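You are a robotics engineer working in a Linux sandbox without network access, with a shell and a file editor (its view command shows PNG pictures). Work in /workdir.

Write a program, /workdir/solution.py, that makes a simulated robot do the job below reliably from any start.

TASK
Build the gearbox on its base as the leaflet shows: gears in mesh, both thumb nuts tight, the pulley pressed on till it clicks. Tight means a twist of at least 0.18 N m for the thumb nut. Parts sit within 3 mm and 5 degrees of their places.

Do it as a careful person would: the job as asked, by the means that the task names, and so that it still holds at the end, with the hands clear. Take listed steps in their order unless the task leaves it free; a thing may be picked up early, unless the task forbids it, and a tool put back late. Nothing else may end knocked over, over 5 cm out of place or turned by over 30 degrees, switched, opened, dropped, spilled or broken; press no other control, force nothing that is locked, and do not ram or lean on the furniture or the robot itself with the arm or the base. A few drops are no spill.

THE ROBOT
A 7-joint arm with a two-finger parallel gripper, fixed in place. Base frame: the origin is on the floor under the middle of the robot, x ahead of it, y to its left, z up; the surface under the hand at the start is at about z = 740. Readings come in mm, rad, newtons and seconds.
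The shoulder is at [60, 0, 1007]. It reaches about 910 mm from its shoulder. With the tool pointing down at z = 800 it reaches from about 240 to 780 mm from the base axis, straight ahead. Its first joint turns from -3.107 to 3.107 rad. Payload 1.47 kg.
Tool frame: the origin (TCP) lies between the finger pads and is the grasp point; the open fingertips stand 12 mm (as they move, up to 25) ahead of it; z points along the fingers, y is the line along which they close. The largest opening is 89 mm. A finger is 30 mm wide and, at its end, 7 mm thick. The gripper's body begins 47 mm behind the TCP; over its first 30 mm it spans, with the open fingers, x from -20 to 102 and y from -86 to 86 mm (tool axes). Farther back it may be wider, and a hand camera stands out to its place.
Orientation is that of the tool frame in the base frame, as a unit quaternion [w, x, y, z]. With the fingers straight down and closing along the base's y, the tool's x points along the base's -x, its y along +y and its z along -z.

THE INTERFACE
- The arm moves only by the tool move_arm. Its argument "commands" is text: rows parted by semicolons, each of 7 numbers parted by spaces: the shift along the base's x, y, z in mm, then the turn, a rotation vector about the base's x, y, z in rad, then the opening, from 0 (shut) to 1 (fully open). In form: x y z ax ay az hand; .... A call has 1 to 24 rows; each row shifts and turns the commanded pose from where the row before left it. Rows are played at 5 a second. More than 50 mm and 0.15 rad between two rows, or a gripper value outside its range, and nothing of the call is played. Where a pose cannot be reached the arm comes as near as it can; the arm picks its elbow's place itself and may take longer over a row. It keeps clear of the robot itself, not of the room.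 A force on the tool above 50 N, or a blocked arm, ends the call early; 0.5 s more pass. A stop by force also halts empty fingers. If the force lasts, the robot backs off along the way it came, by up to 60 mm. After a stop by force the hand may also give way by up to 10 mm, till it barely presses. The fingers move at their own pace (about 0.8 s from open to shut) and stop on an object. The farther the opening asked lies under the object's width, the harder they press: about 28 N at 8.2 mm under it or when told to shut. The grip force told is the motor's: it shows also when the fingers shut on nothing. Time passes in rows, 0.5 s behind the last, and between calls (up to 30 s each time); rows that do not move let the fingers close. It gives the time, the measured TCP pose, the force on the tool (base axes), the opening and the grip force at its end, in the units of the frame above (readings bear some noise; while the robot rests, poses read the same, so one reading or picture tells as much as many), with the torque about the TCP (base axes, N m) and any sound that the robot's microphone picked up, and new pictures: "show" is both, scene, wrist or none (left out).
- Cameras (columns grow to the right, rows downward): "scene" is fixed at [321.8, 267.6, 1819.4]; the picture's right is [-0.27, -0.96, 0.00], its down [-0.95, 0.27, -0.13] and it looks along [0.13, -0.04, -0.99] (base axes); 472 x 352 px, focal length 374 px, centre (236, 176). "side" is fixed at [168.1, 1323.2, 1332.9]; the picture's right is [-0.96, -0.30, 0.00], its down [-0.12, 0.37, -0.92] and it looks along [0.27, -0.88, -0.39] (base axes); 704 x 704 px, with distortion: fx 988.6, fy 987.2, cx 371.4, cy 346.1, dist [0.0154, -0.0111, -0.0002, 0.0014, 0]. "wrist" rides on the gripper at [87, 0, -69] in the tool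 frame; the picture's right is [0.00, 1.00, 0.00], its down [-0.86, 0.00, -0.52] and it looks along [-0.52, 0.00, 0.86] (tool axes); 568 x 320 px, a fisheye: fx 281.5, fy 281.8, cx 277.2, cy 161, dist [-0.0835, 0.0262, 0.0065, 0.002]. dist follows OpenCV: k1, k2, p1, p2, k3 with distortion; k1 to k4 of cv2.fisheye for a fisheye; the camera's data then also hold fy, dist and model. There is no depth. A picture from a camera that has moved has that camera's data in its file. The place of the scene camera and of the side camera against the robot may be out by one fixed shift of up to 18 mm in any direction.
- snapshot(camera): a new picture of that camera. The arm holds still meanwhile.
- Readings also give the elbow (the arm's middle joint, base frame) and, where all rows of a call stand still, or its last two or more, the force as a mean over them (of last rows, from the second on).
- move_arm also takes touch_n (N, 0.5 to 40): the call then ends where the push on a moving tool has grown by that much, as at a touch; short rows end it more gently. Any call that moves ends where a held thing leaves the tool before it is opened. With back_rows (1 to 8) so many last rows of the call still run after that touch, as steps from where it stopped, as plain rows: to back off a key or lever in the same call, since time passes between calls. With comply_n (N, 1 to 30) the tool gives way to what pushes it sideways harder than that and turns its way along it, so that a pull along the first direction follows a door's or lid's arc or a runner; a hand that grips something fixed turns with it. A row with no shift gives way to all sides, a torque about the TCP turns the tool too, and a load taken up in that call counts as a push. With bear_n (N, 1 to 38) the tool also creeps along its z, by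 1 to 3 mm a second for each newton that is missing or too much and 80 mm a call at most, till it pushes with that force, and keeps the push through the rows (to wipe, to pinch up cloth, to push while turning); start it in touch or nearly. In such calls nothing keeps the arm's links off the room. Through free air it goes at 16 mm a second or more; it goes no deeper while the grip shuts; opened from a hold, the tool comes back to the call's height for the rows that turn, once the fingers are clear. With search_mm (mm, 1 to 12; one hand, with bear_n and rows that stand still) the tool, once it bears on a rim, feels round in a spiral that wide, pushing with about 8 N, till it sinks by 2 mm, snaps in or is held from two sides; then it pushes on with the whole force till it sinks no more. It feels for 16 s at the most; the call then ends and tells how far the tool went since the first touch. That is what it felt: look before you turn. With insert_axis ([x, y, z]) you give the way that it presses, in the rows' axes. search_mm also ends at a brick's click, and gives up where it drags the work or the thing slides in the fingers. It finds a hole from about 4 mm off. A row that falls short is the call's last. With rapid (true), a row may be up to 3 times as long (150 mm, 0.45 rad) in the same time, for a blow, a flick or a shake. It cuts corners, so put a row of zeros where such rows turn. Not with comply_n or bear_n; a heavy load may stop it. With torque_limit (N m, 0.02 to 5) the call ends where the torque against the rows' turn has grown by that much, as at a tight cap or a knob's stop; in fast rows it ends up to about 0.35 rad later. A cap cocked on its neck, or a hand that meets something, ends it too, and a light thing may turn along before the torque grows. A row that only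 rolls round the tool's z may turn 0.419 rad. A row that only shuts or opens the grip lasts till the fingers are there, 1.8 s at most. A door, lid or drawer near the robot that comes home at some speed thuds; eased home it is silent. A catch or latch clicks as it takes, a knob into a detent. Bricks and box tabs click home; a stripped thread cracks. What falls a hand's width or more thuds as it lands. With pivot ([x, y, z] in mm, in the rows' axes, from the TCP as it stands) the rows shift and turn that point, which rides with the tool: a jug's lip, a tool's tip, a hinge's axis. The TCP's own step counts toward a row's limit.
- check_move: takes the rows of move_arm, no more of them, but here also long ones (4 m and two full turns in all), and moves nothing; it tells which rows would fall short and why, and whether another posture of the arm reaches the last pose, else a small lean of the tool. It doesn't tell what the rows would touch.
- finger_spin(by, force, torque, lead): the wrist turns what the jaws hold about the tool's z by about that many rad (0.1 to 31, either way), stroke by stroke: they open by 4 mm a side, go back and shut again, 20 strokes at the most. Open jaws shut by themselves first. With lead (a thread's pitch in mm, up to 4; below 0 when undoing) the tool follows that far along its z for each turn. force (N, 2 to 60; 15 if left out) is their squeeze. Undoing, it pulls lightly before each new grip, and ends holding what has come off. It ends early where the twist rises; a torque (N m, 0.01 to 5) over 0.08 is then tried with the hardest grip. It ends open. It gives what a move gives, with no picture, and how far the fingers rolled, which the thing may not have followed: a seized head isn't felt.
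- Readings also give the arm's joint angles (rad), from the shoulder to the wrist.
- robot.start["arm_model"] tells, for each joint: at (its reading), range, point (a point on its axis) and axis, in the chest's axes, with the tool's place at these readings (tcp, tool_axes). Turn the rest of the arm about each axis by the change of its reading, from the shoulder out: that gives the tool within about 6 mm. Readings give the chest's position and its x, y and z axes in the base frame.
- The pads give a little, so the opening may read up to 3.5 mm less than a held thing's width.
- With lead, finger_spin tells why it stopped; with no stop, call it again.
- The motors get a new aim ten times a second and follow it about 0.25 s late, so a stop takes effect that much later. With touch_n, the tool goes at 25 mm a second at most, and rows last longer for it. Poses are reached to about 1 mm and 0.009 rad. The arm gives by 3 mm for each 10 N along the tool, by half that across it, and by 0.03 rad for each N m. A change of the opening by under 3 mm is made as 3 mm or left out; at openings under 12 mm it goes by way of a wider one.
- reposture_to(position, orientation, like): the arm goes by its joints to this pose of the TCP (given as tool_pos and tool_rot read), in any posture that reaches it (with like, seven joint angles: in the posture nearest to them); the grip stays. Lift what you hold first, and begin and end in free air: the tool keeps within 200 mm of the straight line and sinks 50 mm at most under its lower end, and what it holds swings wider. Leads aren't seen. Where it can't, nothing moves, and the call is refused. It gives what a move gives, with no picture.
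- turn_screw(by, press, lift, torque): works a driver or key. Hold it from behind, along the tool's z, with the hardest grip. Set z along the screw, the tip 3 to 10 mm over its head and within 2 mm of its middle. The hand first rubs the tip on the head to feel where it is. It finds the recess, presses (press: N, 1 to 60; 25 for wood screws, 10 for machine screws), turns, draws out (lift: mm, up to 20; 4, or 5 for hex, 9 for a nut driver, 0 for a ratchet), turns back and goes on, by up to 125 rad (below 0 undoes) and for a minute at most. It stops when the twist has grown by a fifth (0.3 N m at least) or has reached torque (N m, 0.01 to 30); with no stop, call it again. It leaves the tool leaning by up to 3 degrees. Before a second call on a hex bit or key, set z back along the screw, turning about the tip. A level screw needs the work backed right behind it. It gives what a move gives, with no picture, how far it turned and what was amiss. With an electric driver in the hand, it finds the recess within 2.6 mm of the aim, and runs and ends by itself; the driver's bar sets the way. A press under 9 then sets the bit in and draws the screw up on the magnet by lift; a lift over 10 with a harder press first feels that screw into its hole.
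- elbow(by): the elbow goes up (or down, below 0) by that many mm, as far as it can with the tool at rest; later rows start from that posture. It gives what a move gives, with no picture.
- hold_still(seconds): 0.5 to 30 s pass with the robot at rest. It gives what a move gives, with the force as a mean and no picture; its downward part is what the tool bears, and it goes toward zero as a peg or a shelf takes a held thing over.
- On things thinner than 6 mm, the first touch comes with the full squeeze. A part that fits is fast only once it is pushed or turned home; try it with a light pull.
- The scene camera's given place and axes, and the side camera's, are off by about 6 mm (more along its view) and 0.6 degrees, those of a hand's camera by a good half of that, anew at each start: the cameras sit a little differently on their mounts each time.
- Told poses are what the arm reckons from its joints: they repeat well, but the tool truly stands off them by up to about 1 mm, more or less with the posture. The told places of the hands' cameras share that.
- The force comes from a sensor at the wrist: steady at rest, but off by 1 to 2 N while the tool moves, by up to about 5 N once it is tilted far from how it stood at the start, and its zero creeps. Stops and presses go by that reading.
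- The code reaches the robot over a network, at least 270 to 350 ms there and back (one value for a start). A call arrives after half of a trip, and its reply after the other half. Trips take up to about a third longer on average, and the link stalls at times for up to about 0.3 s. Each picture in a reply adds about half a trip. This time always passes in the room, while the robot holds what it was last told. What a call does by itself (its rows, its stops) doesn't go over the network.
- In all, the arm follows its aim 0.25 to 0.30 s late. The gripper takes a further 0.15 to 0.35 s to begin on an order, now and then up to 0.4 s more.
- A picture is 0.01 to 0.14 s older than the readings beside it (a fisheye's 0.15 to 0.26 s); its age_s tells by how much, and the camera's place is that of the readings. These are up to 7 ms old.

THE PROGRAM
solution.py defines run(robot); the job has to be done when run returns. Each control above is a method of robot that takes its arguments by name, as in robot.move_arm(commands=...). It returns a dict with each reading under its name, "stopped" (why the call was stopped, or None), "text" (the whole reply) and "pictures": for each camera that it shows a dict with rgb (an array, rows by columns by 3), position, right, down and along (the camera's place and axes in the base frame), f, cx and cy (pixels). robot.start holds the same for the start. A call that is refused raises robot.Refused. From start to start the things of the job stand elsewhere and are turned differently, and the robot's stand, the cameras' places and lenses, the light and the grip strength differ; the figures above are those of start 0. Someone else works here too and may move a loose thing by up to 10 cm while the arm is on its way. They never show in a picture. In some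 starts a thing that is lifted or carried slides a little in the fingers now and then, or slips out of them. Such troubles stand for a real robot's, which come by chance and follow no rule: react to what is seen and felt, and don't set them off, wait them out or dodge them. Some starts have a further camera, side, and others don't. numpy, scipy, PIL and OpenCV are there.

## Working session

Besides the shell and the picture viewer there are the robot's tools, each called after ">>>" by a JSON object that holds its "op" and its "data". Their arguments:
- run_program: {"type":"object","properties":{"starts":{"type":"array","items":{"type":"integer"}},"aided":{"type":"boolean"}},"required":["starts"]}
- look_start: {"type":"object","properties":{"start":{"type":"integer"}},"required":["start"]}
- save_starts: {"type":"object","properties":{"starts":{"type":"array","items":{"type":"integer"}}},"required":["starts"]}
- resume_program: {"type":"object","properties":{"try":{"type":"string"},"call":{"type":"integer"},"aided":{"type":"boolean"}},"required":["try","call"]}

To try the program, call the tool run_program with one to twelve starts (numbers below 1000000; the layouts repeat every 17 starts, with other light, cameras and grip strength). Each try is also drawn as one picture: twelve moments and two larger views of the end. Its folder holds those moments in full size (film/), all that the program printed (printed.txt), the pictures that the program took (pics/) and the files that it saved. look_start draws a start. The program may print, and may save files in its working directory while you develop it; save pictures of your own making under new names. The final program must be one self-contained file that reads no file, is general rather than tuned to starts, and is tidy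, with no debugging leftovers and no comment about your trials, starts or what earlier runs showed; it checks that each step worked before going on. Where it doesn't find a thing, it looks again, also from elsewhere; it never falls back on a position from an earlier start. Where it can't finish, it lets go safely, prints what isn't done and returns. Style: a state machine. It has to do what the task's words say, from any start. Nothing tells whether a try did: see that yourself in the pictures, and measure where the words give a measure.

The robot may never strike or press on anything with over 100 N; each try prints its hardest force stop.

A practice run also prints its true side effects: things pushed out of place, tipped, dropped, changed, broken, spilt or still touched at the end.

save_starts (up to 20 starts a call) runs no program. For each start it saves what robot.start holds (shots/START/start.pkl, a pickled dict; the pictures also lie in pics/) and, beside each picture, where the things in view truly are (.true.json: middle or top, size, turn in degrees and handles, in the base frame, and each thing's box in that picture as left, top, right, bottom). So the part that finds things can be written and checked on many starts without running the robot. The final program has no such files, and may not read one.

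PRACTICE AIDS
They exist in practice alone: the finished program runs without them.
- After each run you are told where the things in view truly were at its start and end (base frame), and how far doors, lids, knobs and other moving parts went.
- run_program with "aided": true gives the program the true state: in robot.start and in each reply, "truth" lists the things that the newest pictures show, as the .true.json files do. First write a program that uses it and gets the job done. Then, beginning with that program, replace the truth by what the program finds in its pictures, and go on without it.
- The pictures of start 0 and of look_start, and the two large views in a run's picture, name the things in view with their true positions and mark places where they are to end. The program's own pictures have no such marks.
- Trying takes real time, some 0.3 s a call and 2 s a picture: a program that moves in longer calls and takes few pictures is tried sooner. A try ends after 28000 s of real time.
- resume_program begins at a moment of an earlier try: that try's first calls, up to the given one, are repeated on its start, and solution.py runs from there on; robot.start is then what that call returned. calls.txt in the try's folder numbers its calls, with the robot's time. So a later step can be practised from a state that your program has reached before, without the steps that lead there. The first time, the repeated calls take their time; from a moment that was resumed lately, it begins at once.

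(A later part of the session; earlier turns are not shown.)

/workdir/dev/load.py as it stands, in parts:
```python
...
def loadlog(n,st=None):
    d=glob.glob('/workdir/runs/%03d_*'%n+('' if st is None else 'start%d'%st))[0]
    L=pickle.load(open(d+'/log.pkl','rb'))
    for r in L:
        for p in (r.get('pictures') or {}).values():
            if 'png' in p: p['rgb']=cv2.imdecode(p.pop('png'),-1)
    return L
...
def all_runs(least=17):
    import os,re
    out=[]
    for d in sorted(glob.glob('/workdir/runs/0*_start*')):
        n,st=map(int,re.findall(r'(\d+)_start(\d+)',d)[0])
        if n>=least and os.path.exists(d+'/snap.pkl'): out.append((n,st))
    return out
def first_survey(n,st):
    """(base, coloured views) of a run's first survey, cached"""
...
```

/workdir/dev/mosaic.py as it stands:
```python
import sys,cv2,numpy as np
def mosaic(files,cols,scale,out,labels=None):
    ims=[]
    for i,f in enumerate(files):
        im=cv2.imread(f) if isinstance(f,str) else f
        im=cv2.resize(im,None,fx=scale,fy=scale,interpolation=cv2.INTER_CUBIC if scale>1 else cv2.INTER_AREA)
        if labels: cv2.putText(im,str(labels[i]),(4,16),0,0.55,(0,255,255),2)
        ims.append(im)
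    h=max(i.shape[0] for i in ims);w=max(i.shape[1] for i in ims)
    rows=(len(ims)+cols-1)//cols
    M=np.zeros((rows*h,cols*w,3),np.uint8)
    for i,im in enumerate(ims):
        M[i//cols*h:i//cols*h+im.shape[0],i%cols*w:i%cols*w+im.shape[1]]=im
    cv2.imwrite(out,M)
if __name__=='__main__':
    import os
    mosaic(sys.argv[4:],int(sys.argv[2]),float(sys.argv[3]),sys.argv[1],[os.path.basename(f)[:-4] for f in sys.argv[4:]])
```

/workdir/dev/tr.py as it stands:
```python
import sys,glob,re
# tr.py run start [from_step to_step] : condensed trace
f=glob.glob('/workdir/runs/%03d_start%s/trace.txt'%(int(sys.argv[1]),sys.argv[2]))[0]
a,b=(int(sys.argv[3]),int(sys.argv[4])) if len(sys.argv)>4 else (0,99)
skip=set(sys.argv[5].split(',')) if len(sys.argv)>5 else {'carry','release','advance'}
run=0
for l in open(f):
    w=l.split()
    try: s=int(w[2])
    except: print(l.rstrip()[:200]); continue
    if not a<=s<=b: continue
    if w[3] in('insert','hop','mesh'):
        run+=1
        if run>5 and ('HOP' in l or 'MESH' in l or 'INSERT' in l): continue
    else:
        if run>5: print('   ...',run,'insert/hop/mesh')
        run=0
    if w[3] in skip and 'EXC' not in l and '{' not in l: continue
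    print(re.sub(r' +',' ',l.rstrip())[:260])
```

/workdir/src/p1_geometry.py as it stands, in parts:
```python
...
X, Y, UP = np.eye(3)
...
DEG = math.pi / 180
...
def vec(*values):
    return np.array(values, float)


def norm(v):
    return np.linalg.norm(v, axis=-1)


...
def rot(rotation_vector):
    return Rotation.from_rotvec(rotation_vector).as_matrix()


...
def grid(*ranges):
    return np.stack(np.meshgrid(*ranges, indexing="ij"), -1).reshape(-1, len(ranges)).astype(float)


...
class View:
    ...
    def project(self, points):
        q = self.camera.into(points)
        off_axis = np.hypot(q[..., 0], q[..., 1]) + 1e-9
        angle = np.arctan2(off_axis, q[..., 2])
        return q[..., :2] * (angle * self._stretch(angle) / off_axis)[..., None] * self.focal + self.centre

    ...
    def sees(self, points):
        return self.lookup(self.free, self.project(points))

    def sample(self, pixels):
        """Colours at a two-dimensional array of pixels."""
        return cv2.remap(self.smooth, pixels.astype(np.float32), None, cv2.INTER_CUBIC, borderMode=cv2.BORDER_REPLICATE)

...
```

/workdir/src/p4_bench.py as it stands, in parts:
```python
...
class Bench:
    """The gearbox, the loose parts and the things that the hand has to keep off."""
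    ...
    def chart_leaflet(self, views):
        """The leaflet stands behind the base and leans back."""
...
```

>>> {"op": "run_program", "data": {"starts": [187,188,189,190,192,193], "aided": true}}

```text
start 187: the program ran to its end; ended at 975 s after 279 calls; force stops 0; side effects: none; picture: runs/029_start187/film.png
truly, at the start (base frame, mm): flange bearing middle [472.0, 514.0, 757.0], turned -117.0 degrees; flange bearing middle [589.0, 372.0, 757.0], turned 156.0 degrees; flange bearing middle [590.0, 325.0, 757.0], turned 95.0 degrees; flange bearing middle [518.0, 420.0, 757.0], turned -90.0 degrees; flange bearing middle [460.0, 360.0, 757.0], turned -90.0 degrees; flange bearing middle [523.0, 548.0, 746.0], turned 2.0 degrees; pinion shaft middle [630.0, 550.0, 779.0], turned 170.0 degrees; plain shaft middle [642.0, 420.0, 787.0], turned -90.0 degrees; hex shaft middle [642.0, 360.0, 794.0], turned -90.0 degrees; double gear middle [459.0, 29.0, 761.0], turned -127.0 degrees; wide spacer middle [463.0, -211.0, 746.0], turned -157.0 degrees; output gear middle [708.0, -188.0, 752.0], turned 51.0 degrees; narrow spacer middle [477.0, -113.0, 757.0], turned 69.0 degrees; long standoff middle [521.0, 48.0, 747.0], turned -180.0 degrees; long standoff middle [642.0, -56.0, 775.0], turned -90.0 degrees; bearing plate middle [570.0, -80.0, 764.0], turned -90.0 degrees
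truly, at the end (base frame, mm): flange bearing middle [522.0, 177.0, 746.0], turned -55.0 degrees; flange bearing middle [589.0, 372.0, 757.0], turned 156.0 degrees; flange bearing middle [585.0, 132.0, 764.0], turned 126.0 degrees; flange bearing middle [585.0, 170.0, 764.0], turned -90.0 degrees; flange bearing middle [585.0, 209.0, 764.0], turned -40.0 degrees; flange bearing middle [523.0, 548.0, 746.0], turned 2.0 degrees; pinion shaft middle [585.0, 209.0, 797.0], turned 0.0 degrees; plain shaft middle [585.0, 171.0, 793.0], turned -33.0 degrees; hex shaft middle [623.0, 241.0, 757.0], turned 79.0 degrees; double gear middle [459.0, 29.0, 761.0], turned -127.0 degrees; wide spacer middle [463.0, -211.0, 746.0], turned -157.0 degrees; output gear middle [708.0, -188.0, 752.0], turned 51.0 degrees; narrow spacer middle [477.0, -113.0, 757.0], turned 69.0 degrees; long standoff middle [521.0, 48.0, 747.0], turned -180.0 degrees; long standoff middle [446.0, 210.0, 764.0], turned -90.0 degrees; bearing plate middle [570.0, -80.0, 764.0], turned -90.0 degrees
Not done: hex shaft not fitted, wide spacer not fitted, double gear not fitted, narrow spacer not fitted, output gear not fitted, long standoff not fitted, long standoff not fitted, bearing plate not fitted, flange bearing not fitted, flange bearing not fitted, flange bearing not fitted, thumb nut not fitted, thumb nut not fitted, pulley not fitted

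start 188: the program ran to its end; ended at 1166 s after 398 calls; force stops 0; side effects: none; picture: runs/029_start188/film.png
truly, at the start (base frame, mm): flange bearing middle [510.0, 380.0, 757.0], turned -90.0 degrees; flange bearing middle [642.0, 454.0, 746.0], turned 112.0 degrees; flange bearing middle [523.0, 308.0, 757.0], turned -155.0 degrees; flange bearing middle [568.0, 320.0, 757.0], turned -90.0 degrees; flange bearing middle [510.0, 260.0, 757.0], turned -90.0 degrees; flange bearing middle [581.0, 225.0, 757.0], turned 36.0 degrees; pinion shaft middle [701.0, 443.0, 779.0], turned 146.0 degrees; plain shaft middle [692.0, 320.0, 787.0], turned -90.0 degrees; hex shaft middle [692.0, 260.0, 794.0], turned -90.0 degrees; double gear middle [530.0, -132.0, 763.0], turned -90.0 degrees; wide spacer middle [642.0, -318.0, 746.0], turned -140.0 degrees; output gear middle [547.0, -243.0, 763.0], turned 86.0 degrees; narrow spacer middle [692.0, -204.0, 757.0], turned -90.0 degrees; long standoff middle [692.0, -108.0, 775.0], turned -90.0 degrees; long standoff middle [692.0, -156.0, 775.0], turned -90.0 degrees; bearing plate middle [620.0, -180.0, 764.0], turned -90.0 degrees
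truly, at the end (base frame, mm): flange bearing middle [510.0, 380.0, 757.0], turned -90.0 degrees; flange bearing middle [642.0, 454.0, 746.0], turned 112.0 degrees; flange bearing middle [523.0, 308.0, 757.0], turned -155.0 degrees; flange bearing middle [635.0, 70.0, 764.0], turned -86.0 degrees; flange bearing middle [635.0, 32.0, 764.0], turned -91.0 degrees; flange bearing middle [635.0, 109.0, 764.0], turned 40.0 degrees; pinion shaft middle [635.0, 109.0, 797.0], turned -135.0 degrees; plain shaft middle [636.0, 68.0, 793.0], turned -8.0 degrees; hex shaft middle [635.0, 31.0, 800.0], turned -60.0 degrees; double gear middle [635.0, 69.0, 784.0], turned -82.0 degrees; wide spacer middle [635.0, 31.0, 778.0], turned 10.0 degrees; output gear middle [635.0, 31.0, 796.0], turned 57.0 degrees; narrow spacer middle [636.0, 68.0, 802.0], turned -90.0 degrees; long standoff middle [635.0, 151.0, 786.0], turned -89.0 degrees; long standoff middle [635.0, -9.0, 786.0], turned -100.0 degrees; bearing plate middle [634.0, -7.0, 793.0], turned -92.0 degrees
Not done: bearing plate not fitted, flange bearing not fitted, flange bearing not fitted, flange bearing not fitted, thumb nut not fitted, thumb nut not fitted, pulley not fitted

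start 189: the program ran to its end; ended at 2107 s after 666 calls; force stops 0; side effects: none; picture: runs/029_start189/film.png
truly, at the start (base frame, mm): flange bearing middle [701.0, 454.0, 746.0], turned -91.0 degrees; flange bearing middle [619.0, 446.0, 746.0], turned 178.0 degrees; flange bearing middle [510.0, 320.0, 757.0], turned -90.0 degrees; flange bearing middle [568.0, 320.0, 757.0], turned -90.0 degrees; flange bearing middle [510.0, 260.0, 757.0], turned -90.0 degrees; flange bearing middle [568.0, 260.0, 757.0], turned -90.0 degrees; pinion shaft middle [649.0, 321.0, 790.0], turned -76.0 degrees; plain shaft middle [692.0, 320.0, 787.0], turned -90.0 degrees; hex shaft middle [692.0, 260.0, 794.0], turned -90.0 degrees; double gear middle [512.0, -90.0, 763.0], turned -118.0 degrees; wide spacer middle [454.0, -229.0, 746.0], turned -140.0 degrees; output gear middle [755.0, -228.0, 752.0], turned 77.0 degrees; narrow spacer middle [692.0, -204.0, 757.0], turned -90.0 degrees; long standoff middle [692.0, -108.0, 775.0], turned -90.0 degrees; long standoff middle [564.0, -149.0, 775.0], turned 115.0 degrees; bearing plate middle [620.0, -180.0, 764.0], turned -90.0 degrees
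truly, at the end (base frame, mm): 
Not done: flange bearing not fitted, thumb nut not fitted, thumb nut not fitted, pulley not fitted

start 190: the program ran to its end; ended at 1751 s after 607 calls; force stops 0; side effects: none; picture: runs/029_start190/film.png
truly, at the start (base frame, mm): flange bearing middle [509.0, 469.0, 757.0], turned -67.0 degrees; flange bearing middle [530.0, 355.0, 757.0], turned -139.0 degrees; flange bearing middle [506.0, 419.0, 757.0], turned 10.0 degrees; flange bearing middle [589.0, 352.0, 757.0], turned 2.0 degrees; flange bearing middle [615.0, 278.0, 757.0], turned -59.0 degrees; flange bearing middle [562.0, 481.0, 751.0], turned 83.0 degrees; pinion shaft middle [563.0, 294.0, 790.0], turned -177.0 degrees; plain shaft middle [692.0, 370.0, 787.0], turned -90.0 degrees; hex shaft middle [692.0, 310.0, 794.0], turned -90.0 degrees; double gear middle [533.0, -43.0, 763.0], turned -50.0 degrees; wide spacer middle [603.0, -256.0, 746.0], turned -31.0 degrees; output gear middle [523.0, -208.0, 763.0], turned 85.0 degrees; narrow spacer middle [563.0, -115.0, 757.0], turned 110.0 degrees; long standoff middle [673.0, -31.0, 775.0], turned -58.0 degrees; long standoff middle [692.0, -106.0, 775.0], turned -90.0 degrees; bearing plate middle [620.0, -130.0, 764.0], turned -90.0 degrees
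truly, at the end (base frame, mm): flange bearing middle [635.0, 120.0, 764.0], turned -117.0 degrees; flange bearing middle [635.0, 159.0, 764.0], turned -96.0 degrees; flange bearing middle [635.0, 82.0, 764.0], turned 7.0 degrees; flange bearing middle [635.0, 159.0, 817.0], turned -177.0 degrees; flange bearing middle [635.0, 120.0, 817.0], turned -63.0 degrees; flange bearing middle [635.0, 82.0, 817.0], turned 90.0 degrees; pinion shaft middle [635.0, 159.0, 797.0], turned -171.0 degrees; plain shaft middle [635.0, 120.0, 793.0], turned -101.0 degrees; hex shaft middle [635.0, 82.0, 800.0], turned -173.0 degrees; double gear middle [635.0, 120.0, 784.0], turned -39.0 degrees; wide spacer middle [635.0, 82.0, 778.0], turned -120.0 degrees; output gear middle [635.0, 82.0, 796.0], turned 66.0 degrees; narrow spacer middle [635.0, 120.0, 802.0], turned -116.0 degrees; long standoff middle [635.0, 200.0, 786.0], turned 32.0 degrees; long standoff middle [635.0, 40.0, 786.0], turned -16.0 degrees; bearing plate middle [635.0, 120.0, 813.0], turned -90.0 degrees
The gearbox is built.

start 192: the program ran to its end; ended at 1607 s after 532 calls; force stops 0; side effects: none; picture: runs/029_start192/film.png
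truly, at the start (base frame, mm): flange bearing middle [599.0, 399.0, 757.0], turned -15.0 degrees; flange bearing middle [534.0, 415.0, 757.0], turned -79.0 degrees; flange bearing middle [465.0, 351.0, 757.0], turned -85.0 degrees; flange bearing middle [523.0, 356.0, 757.0], turned -85.0 degrees; flange bearing middle [470.0, 292.0, 757.0], turned -85.0 degrees; flange bearing middle [528.0, 296.0, 757.0], turned -85.0 degrees; pinion shaft middle [482.0, 403.0, 790.0], turned 130.0 degrees; plain shaft middle [647.0, 366.0, 787.0], turned -85.0 degrees; hex shaft middle [651.0, 306.0, 794.0], turned -85.0 degrees; double gear middle [471.0, -31.0, 763.0], turned 61.0 degrees; wide spacer middle [569.0, -284.0, 746.0], turned -61.0 degrees; output gear middle [490.0, -226.0, 763.0], turned -141.0 degrees; narrow spacer middle [619.0, -148.0, 757.0], turned 169.0 degrees; long standoff middle [504.0, -147.0, 775.0], turned 25.0 degrees; long standoff middle [639.0, -5.0, 747.0], turned -6.0 degrees; bearing plate middle [570.0, -130.0, 764.0], turned -90.0 degrees
truly, at the end (base frame, mm): flange bearing middle [585.0, 121.0, 764.0], turned 65.0 degrees; flange bearing middle [585.0, 159.0, 817.0], turned -86.0 degrees; flange bearing middle [585.0, 120.0, 817.0], turned -85.0 degrees; flange bearing middle [585.0, 82.0, 764.0], turned -86.0 degrees; flange bearing middle [585.0, 82.0, 817.0], turned -83.0 degrees; flange bearing middle [585.0, 159.0, 764.0], turned -73.0 degrees; pinion shaft middle [585.0, 159.0, 797.0], turned -80.0 degrees; plain shaft middle [585.0, 120.0, 793.0], turned -85.0 degrees; hex shaft middle [585.0, 82.0, 800.0], turned 131.0 degrees; double gear middle [585.0, 120.0, 784.0], turned 57.0 degrees; wide spacer middle [585.0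, 82.0, 778.0], turned 170.0 degrees; output gear middle [585.0, 82.0, 796.0], turned -172.0 degrees; narrow spacer middle [585.0, 120.0, 802.0], turned -98.0 degrees; long standoff middle [584.0, 200.0, 786.0], turned 29.0 degrees; long standoff middle [585.0, 41.0, 786.0], turned 172.0 degrees; bearing plate middle [585.0, 120.0, 813.0], turned -90.0 degrees
The gearbox is built.

start 193: the program ran to its end; ended at 1022 s after 322 calls; force stops 0; side effects: none; picture: runs/029_start193/film.png
truly, at the start (base frame, mm): flange bearing middle [635.0, 453.0, 746.0], turned -145.0 degrees; flange bearing middle [588.0, 278.0, 757.0], turned -79.0 degrees; flange bearing middle [460.0, 320.0, 757.0], turned -90.0 degrees; flange bearing middle [581.0, 331.0, 757.0], turned 89.0 degrees; flange bearing middle [535.0, 248.0, 757.0], turned -152.0 degrees; flange bearing middle [494.0, 456.0, 746.0], turned 161.0 degrees; pinion shaft middle [642.0, 380.0, 791.0], turned -90.0 degrees; plain shaft middle [642.0, 320.0, 787.0], turned -90.0 degrees; hex shaft middle [642.0, 260.0, 794.0], turned -90.0 degrees; double gear middle [456.0, -116.0, 763.0], turned -30.0 degrees; wide spacer middle [702.0, -301.0, 746.0], turned 50.0 degrees; output gear middle [466.0, -264.0, 763.0], turned 6.0 degrees; narrow spacer middle [642.0, -204.0, 757.0], turned -90.0 degrees; long standoff middle [642.0, -108.0, 775.0], turned -90.0 degrees; long standoff middle [642.0, -156.0, 775.0], turned -90.0 degrees; bearing plate middle [570.0, -180.0, 764.0], turned -90.0 degrees
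truly, at the end (base frame, mm): flange bearing middle [635.0, 453.0, 746.0], turned -145.0 degrees; flange bearing middle [588.0, 278.0, 757.0], turned -79.0 degrees; flange bearing middle [460.0, 320.0, 757.0], turned -90.0 degrees; flange bearing middle [585.0, 70.0, 764.0], turned 65.0 degrees; flange bearing middle [585.0, 32.0, 764.0], turned -152.0 degrees; flange bearing middle [585.0, 109.0, 764.0], turned 161.0 degrees; pinion shaft middle [585.0, 109.0, 797.0], turned -97.0 degrees; plain shaft middle [585.0, 70.0, 793.0], turned -90.0 degrees; hex shaft middle [585.0, 31.0, 800.0], turned -135.0 degrees; double gear middle [585.0, 70.0, 784.0], turned -47.0 degrees; wide spacer middle [584.0, 32.0, 778.0], turned -15.0 degrees; output gear middle [585.0, 31.0, 796.0], turned -15.0 degrees; narrow spacer middle [585.0, 70.0, 802.0], turned -93.0 degrees; long standoff middle [632.0, -42.0, 747.0], turned 89.0 degrees; long standoff middle [584.0, 150.0, 786.0], turned -60.0 degrees; bearing plate middle [464.0, 130.0, 749.0], turned -90.0 degrees
Not done: long standoff not fitted, bearing plate not fitted, flange bearing not fitted, flange bearing not fitted, flange bearing not fitted, thumb nut not fitted, thumb nut not fitted, pulley not fitted
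```

```bash
cd /workdir; for s in 187 188 189 193; do python3 dev/odd.py 29 $s | grep -v " hop \| press \| mesh " | cut -c1-170 | awk '/insert ->HOP/{c++; if(c>1) next} !/insert ->HOP/{c=0} {print}' | tail -n 22; echo; done
```

```text
#124 3 inspect ->SEARCH z -5.8 s0.18 views 3 cpu4
#127 3 search ->CHOOSE missing []
#134 3 measure ->APPROA pinion shaft [42.4 -115.8 -11.9] T101 s0.66 c16.6 w8 sl105 h41 t4 o18.0 False |true [-0.9 1. 0.2] T101 cpu7
#141 3 carry ->SET_DO
#142 3 set_down ->CHOOSE
#148 3 measure ->APPROA pinion shaft [-140.5 40.8 -11.9] T101 s0.65 c9.5 w12 sl45 h-70 t56 o22.0 True |true [-0.1 -1. 0.2] T101 cpu8
#158 3 align ->INSERT dbase [-0.4 1.7 0. ]/0.61 [-0. -0.3 0.2]0/0.26 [-0.1 -0.4 1.9]0/0.26 |true [0.4 -0.4 -0.8] T1
#170 4 recover ->SEARCH last [50.1 220.9 122.2]
#174 4 search ->CHOOSE missing []
#204 5 recover ->SEARCH last [28.6 75.9 131.8]
#208 5 search ->SURVEY missing ['hex shaft']
#213 5 survey ->CHOOSE missing []
#232 5 measure ->APPROA standoff [57. -226.3 12.3] T0 s0.67 c5.6 w14 sl0 h90 t0 o24.0 False |true [-0.6 0.1 0. ] T0
#238 5 carry ->SET_DO
#239 5 set_down ->CHOOSE
#243 5 choose ->SURVEY standoff [57. -226.3 12.3] T0 s0.67 J3 0.7
#243 5 survey ->CHOOSE missing ['hex shaft']
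#260 5 choose ->SURVEY standoff [57. -226.3 12.3] T0 s0.67 J3 0.3
#260 5 survey ->CHOOSE missing ['hex shaft']
#277 5 choose ->SURVEY standoff [57. -226.3 12.3] T0 s0.67 J3 0.5
#277 5 survey ->FINISH missing ['hex shaft']
END 279 calls [] 14 left

#171 5 recover ->SET_DO last [57.4 189.7 30.8]
#172 5 set_down ->CHOOSE
#197 6 recover ->SEARCH last [1.1 -110.9 92.9]
#201 6 search ->CHOOSE missing []
#243 8 recover ->SEARCH last [19.8 -95.5 92.3]
#247 8 search ->CHOOSE missing []
#289 10 recover ->INSPEC last [0.4 79.7 98.5]
#293 10 inspect ->ADVANC z -1.0 s0.68 views 3 |true [0.1 1.2 -0.2] T0
#315 12 recover ->SEARCH last [-10. -166.5 98.4]
#319 12 search ->CHOOSE missing []
#326 12 measure ->APPROA bearing plate [-10.3 -200.6 1. ] T6 s0.87 c3.2 w56 sl0 h90 t6 o62.0 True |true [0.4 -0. -0.3] T6
#335 12 carry EXC Dropped() stopped in row 10: the held thing left the tool; the commanded pose is now the measured one [0.7 0. -0.8] 0.0
#336 12 recover ->SEARCH last [-1.8 -35.3 98.7]
#340 12 search ->SURVEY missing ['bearing plate']
#345 12 survey ->CHOOSE missing ['bearing plate']
#362 12 choose ->SURVEY bearing plate [-10.1 -200.6 1. ] T6 s0.87 J3 -0.0
#362 12 survey ->CHOOSE missing ['bearing plate']
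#379 12 choose ->SURVEY bearing plate [-10.1 -200.6 1. ] T6 s0.87 J3 0.1
#379 12 survey ->CHOOSE missing ['bearing plate']
#396 12 choose ->SURVEY bearing plate [-10.1 -200.6 1. ] T6 s0.87 J3 0.2
#396 12 survey ->FINISH missing ['bearing plate']
END 398 calls [] 7 left

#558 15 carry ->SET_DO
#559 15 set_down ->CHOOSE
#565 15 measure ->APPROA bearing [-120.5 60.5 -16.1] T176 s0.67 c27.7 w28 sl180 h4 t4 o38.0 False |true [0. 0.9 -0. ] T180 cpu4
#572 15 carry ->SET_DO
#573 15 set_down ->CHOOSE
#579 15 measure ->APPROA bearing [-120.8 0.1 -15.7] T177 s0.64 c27.7 w28 sl180 h-10 t3 o38.0 False |true [0.3 0.5 -0.5] T180 cpu4
#587 15 carry ->SET_DO
#588 15 set_down ->CHOOSE
#596 15 measure ->APPROA bearing [-120.3 -2.1 -15.7] T176 s0.72 c27.9 w28 sl180 h4 t4 o38.0 False |true [1. 0.8 -0.4] T180 cpu4
#603 15 carry ->SET_DO
#604 15 set_down ->CHOOSE
#614 15 measure ->APPROA bearing [-119.9 60.8 -15.2] T177 s0.68 c27.4 w28 sl180 h11 t3 o38.0 False |true [0.5 0.9 -1. ] T180 cpu4
#621 15 carry ->SET_DO
#622 15 set_down ->CHOOSE
#628 15 measure ->APPROA bearing [-120. 0.5 -15.7] T177 s0.69 c27.7 w28 sl180 h-2 t3 o38.0 False |true [0.7 1. -0.5] T180 cpu4
#635 15 carry ->SET_DO
#636 15 set_down ->CHOOSE
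#644 15 measure ->APPROA bearing [-120.7 -1. -15.7] T176 s0.65 c27.9 w28 sl180 h-12 t4 o38.0 False |true [0.1 0.6 -0.4] T180 cpu3
#653 15 carry ->SET_DO
#654 15 set_down ->CHOOSE
#658 15 choose ->FINISH bearing [-119.1 59.7 -14.4] T180 s0.36 J3 -0.2
END 666 calls [] 4 left

#182 8 inspect ->ADVANC z 1.2 s0.38 views 3 |true [1. 0.6 0.5] T0
#208 10 insert ->RELEAS h 1.9/0.0 F[-2.3 -0.6 8.1] off[-0.2 -0.2 0. ] stops 2
#213 10 release ->INSPEC
#216 10 inspect ->ADVANC z -0.7 s0.62 views 3 |true [0.1 0.7 0.5] T0
#228 11 recover ->SEARCH last [12.3 -97.7 102.3]
#232 11 search ->CHOOSE missing []
#239 11 measure ->APPROA bearing plate [-15.3 -249.5 1.4] T1 s0.82 c8.1 w56 sl0 h90 t1 o66.0 False |true [1.4 0. 1.1] T0
#243 11 grasp EXC Dropped() stopped in row 2: the held thing left the tool; the commanded pose is now the measured one [0.1 -0.4 -0.3] 45.5
#246 11 recover ->SEARCH last [-15.2 -249.2 17.6]
#250 11 search ->CHOOSE missing []
#257 11 measure ->APPROA bearing plate [-15.7 -248.9 1.8] T1 s0.81 c8.1 w56 sl0 h90 t1 o66.0 False |true [1.8 0.4 0.7] T0
#264 11 carry ->SET_DO
#265 11 set_down ->CHOOSE
#269 11 choose ->SURVEY bearing plate [-15.7 -248.9 1.8] T1 s0.81 J3 0.5 cpu4
#269 11 survey ->CHOOSE missing []
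#286 11 choose ->SURVEY bearing plate [-15.7 -248.9 1.8] T1 s0.81 J3 0.2 cpu5
#286 11 survey ->CHOOSE missing []
#303 11 choose ->SURVEY bearing plate [-15.7 -248.9 1.8] T1 s0.81 J3 0.4 cpu5
#303 11 survey ->CHOOSE missing []
#320 11 choose ->SURVEY bearing plate [-15.7 -248.9 1.8] T1 s0.81 J3 0.5 cpu4
#320 11 survey ->FINISH missing []
END 322 calls [] 8 left
```

```bash
cd /workdir/dev && cat show.py; python3 tr.py 29 187 5 5 | cut -c1-260 | sed -n 5,16p; python3 tr.py 29 189 15 15 approach,grasp,choose | cut -c1-200 | head -12; python3 show.py 29 187 208 213
```

```text
from load import *
# show.py run start from to [cols scale]
n,st,a,b=map(int,sys.argv[1:5]);L=loadlog(n,st)
cols=int(sys.argv[5]) if len(sys.argv)>5 else 3;sc=float(sys.argv[6]) if len(sys.argv)>6 else 0.8
I=[(i,r) for i,r in enumerate(L) if a<=i<=b and haspic(r)]
mosaic([r['pictures']['wrist']['rgb'][...,::-1].copy() for i,r in I],cols,sc,'/workdir/view/a.png',[f"{i} {r['tag']}" for i,r in I])
 644 #202 5 carry EXC Dropped() INJECTED: the held thing left the tool [ 0.9 -0.1 -0.3] 0.0
 648 #204 5 recover ->SEARCH last [ 28.6 75.9 131.8]
 654 #208 5 search ->SURVEY missing ['hex shaft'] thumb nut:0.52 double ge:0.70T19 long stan:0.79T90 long stan:0.52 flange be:0.68T178 cpu39
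 668 #213 5 survey ->CHOOSE missing [] thumb nut:0.52 double ge:0.70T19 long stan:0.79T90 long stan:0.52 flange be:0.68T178 hex shaft:0.39T94 cpu61
 748 #230 5 choose ->MEASUR long standoff [ 56.9 -227.1 12.3] T0 s0.52 J3 0.6
 784 #232 5 measure ->APPROA long standoff [ 57. -226.3 12.3] T0 s0.67 c5.6 w14 sl0 h90 t0 o24.0 False |true [-0.6 0.1 0. ] T0
 790 #234 5 approach ->GRASP shift [-0.3 0.3 0. ] 0.66/T1/z750.8 0.64/T0/z751.0
 794 #235 5 grasp ->CARRY opening 14.0 F[ 0.9 -0.7 -0.8]
 805 #239 5 set_down ->CHOOSE
 814 #243 5 choose ->SURVEY long standoff [ 57. -226.3 12.3] T0 s0.67 J3 0.7
 814 #243 5 survey ->CHOOSE missing ['hex shaft'] thumb nut:0.52 double ge:0.70T19 long stan:0.79T90 flange be:0.68T178 long stan:0.36 cpu96
 864 #260 5 choose ->SURVEY long standoff [ 57. -226.3 12.3] T0 s0.67 J3 0.3
 1393 #439 15 measure ->APPROA flange bearing [-87.7 100.8 -15.6] T176 s0.66 c27.5 w28 sl180 h102 t4 o38.0 False |true [ 0.3 0.6 -0.6] T180 cpu4
 1416 #446 15 carry ->SET_DO
 1418 #447 15 set_down ->CHOOSE
 1434 #453 15 measure ->APPROA flange bearing [-120.2 60. -15.4] T176 s0.65 c27.6 w28 sl180 h11 t4 o38.0 False |true [ 0.6 0.5 -0.7] T180 cpu3
 1457 #460 15 carry ->SET_DO
 1460 #461 15 set_down ->CHOOSE
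 1476 #467 15 measure ->APPROA flange bearing [-120.4 0.6 -14.8] T177 s0.65 c27.6 w28 sl180 h-8 t3 o38.0 False |true [ 0.9 1. -1.3] T180 cpu4
 1499 #474 15 carry ->SET_DO
 1503 #475 15 set_down ->CHOOSE
 1524 #483 15 measure ->APPROA flange bearing [-120.8 -1.1 -15.2] T177 s0.67 c27.5 w28 sl180 h-6 t3 o38.0 False |true [ 0.4 0.9 -1. ] T180 cpu5
 1551 #490 15 carry ->SET_DO
 1555 #491 15 set_down ->CHOOSE
```

View /workdir/view/a.png

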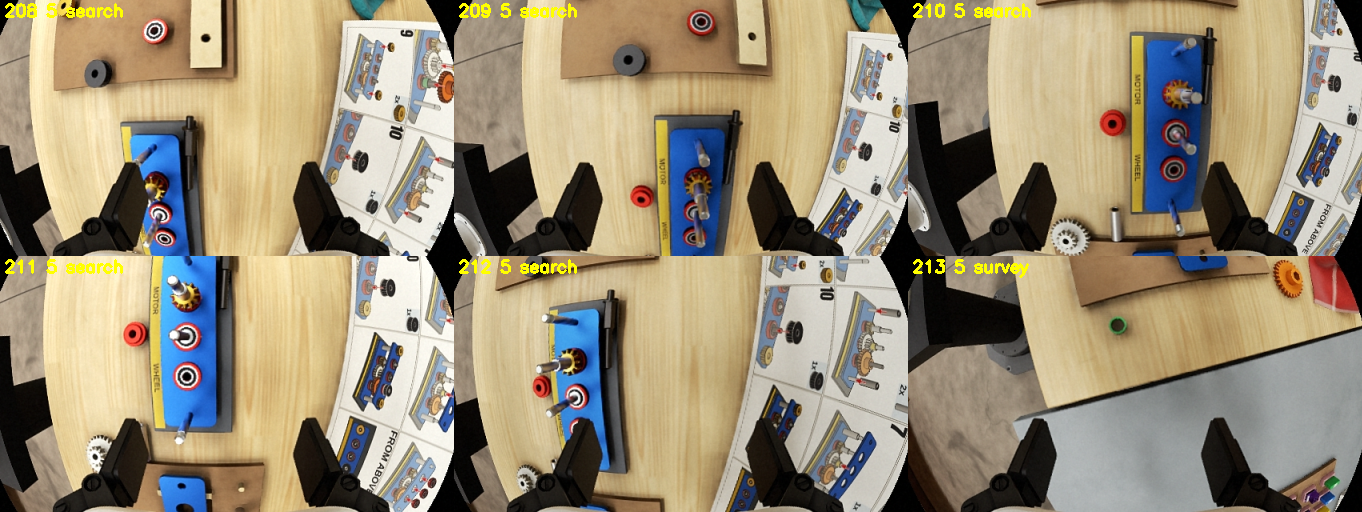

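```bash
cd /workdir/dev && cat > t1.py <<'EOF'
from load import *
A=loadlog(29,188);B=loadlog(29,193)
I=[A[i] for i in (340,342,344)]+[B[i] for i in (232,234,236)]
mosaic([r['pictures']['wrist']['rgb'][...,::-1].copy() for r in I],3,.8,'/workdir/view/a.png',['']*6)
print([t for t in A[342]['truth'] if 'plate' in t['name']])
print([t for t in B[234]['truth'] if 'standoff' in t['name']])
EOF
python3 t1.py
```

```text
[{'name': 'bearing plate', 'centre': [634.0, -7.0, 793.0], 'size': [186.0, 56.0, 6.0], 'yaw': -92.0, 'tilt': 25, 'foot_top_z': [751.0, 834.0]}]
[{'name': 'long standoff', 'centre': [632.0, -42.0, 747.0], 'size': [14.0, 14.0, 48.0], 'yaw': 89.0, 'tilt': 90, 'foot_top_z': [739.0, 755.0]}, {'name': 'long standoff', 'centre': [584.0, 150.0, 786.0], 'size': [14.0, 14.0, 48.0], 'yaw': -60.0, 'tilt': 0, 'foot_top_z': [762.0, 810.0]}]
```

View /workdir/view/a.png

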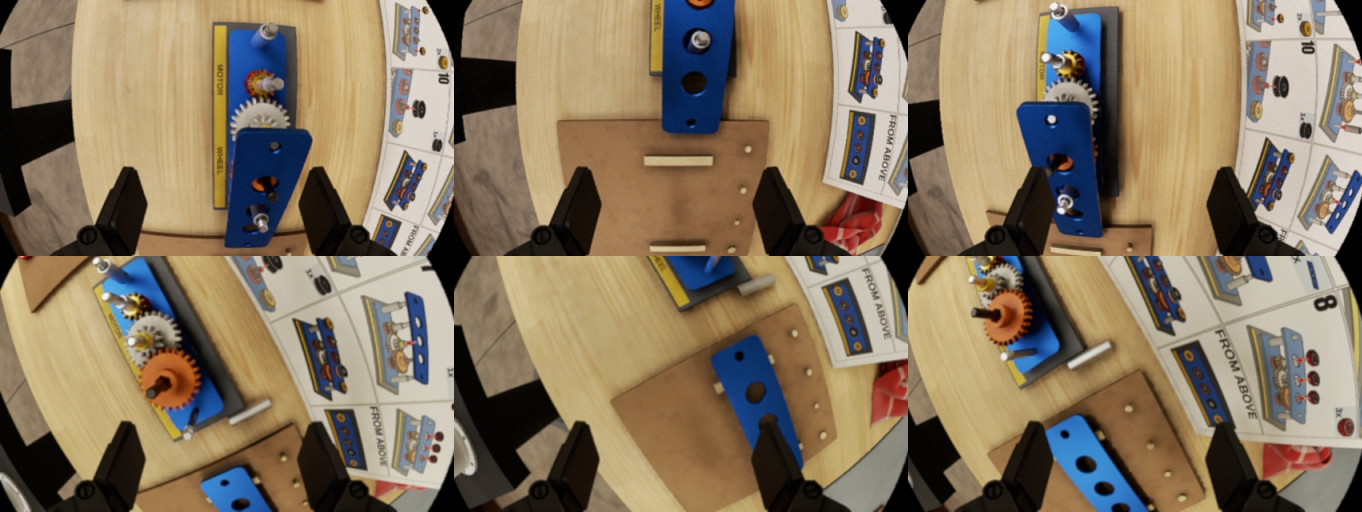

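```bash
cd /workdir/dev && export OMP_NUM_THREADS=1 OPENBLAS_NUM_THREADS=1; cat > t1.py <<'EOF'
from load import *
ims=[];names=[]
for n,st in all_runs(24)[:20:2]+[(29,193),(29,188)]:
    b,V=first_survey(n,st);B=Bench(b);B.chart_leaflet(V)
    P=B.leaflet.out(grid(np.arange(-30,30,.5),np.arange(-260,260,1),[0])).reshape(120,520,3)
    out=np.zeros(P.shape,np.float32);best=np.full(P.shape[:2],1e9)
    for v in V:
        d=norm((P-v.camera.p)[...,:2]);k=v.sees(P)&(d<best);out[k]=v.sample(v.project(P))[k];best[k]=d[k]
    im=np.clip(out,0,255).astype(np.uint8)[...,::-1].copy();im[60,::3]=(0,0,255);im[::3,50]=im[::3,470]=(0,0,255)
    ims.append(im);names.append(f'{st} {B.leaflet.p[0]-b.p[0]:.0f}')
mosaic(ims,2,1,'/workdir/view/a.png',names)
EOF
python3 t1.py
```

```text
(no output)
```

View /workdir/view/a.png

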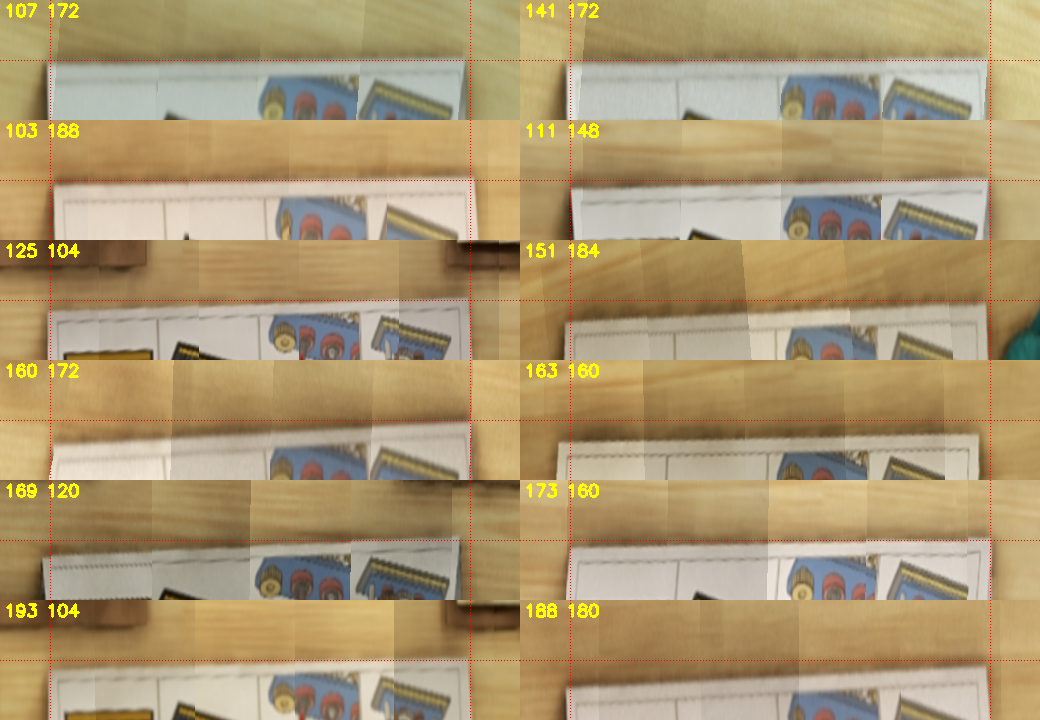

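```bash
cd /workdir/dev && export OMP_NUM_THREADS=1 OPENBLAS_NUM_THREADS=1; cat > t1.py <<'EOF'
from load import *
done=set()
for n,st in all_runs(19)[::-1]:
    if st%17 in done: continue
    done.add(st%17)
    b,V=first_survey(n,st);B=Bench(b);B.chart_leaflet(V)
    G=grid(np.arange(10,200,2.),np.arange(-200,200,2.),[0])
    def cost(x):
        P=B.leaflet.out((G@rot(Y*x[1]*DEG))@rot(UP*x[2]*DEG).T+X*x[0]).reshape(95,200,3);I=[];M=[]
        for v in V:
            g=v.sample(v.project(P)).mean(-1);g=cv2.GaussianBlur(g,(0,0),sg)/(cv2.GaussianBlur(g,(0,0),3*sg)+5);I.append(g);M.append(v.sees(P)&(norm(P-v.camera.p)<420))
        I,M=np.array(I),np.array(M);m=(I*M).sum(0)/(M.sum(0)+1e-6)
        return (abs(I-m)*M).sum()/M.sum()
    x=vec(3,62,0)
    for sg in (3,1.2): x=minimize(cost,x,method='Nelder-Mead',options=dict(initial_simplex=x+np.eye(4,3,-1)*(4,2,1),maxfev=60)).x
    print(st%17,x,flush=True)
EOF
python3 t1.py
```

```text
6 [-2.02 60.04  0.76]
5 [-4.75 60.22  0.28]
3 [-4.76 60.34  0.44]
2 [-0.83 59.64  0.3 ]
1 [ 0.53 59.17  1.55]
0 [-4.42 60.02  1.7 ]
16 [-8.13 59.77  0.22]
15 [-10.37  59.77   0.39]
12 [-5.29 60.01  0.72]
11 [-2.45 59.67  2.21]
9 [-5.14 59.98  0.56]
8 [-6.35 59.92  0.02]
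7 [-3.92 59.63  0.65]
4 [-7.   59.77  0.19]
10 [ 1.85 59.2   0.48]
14 [-1.82 59.84  1.8 ]
13 [-2.47 60.31  1.8 ]
```

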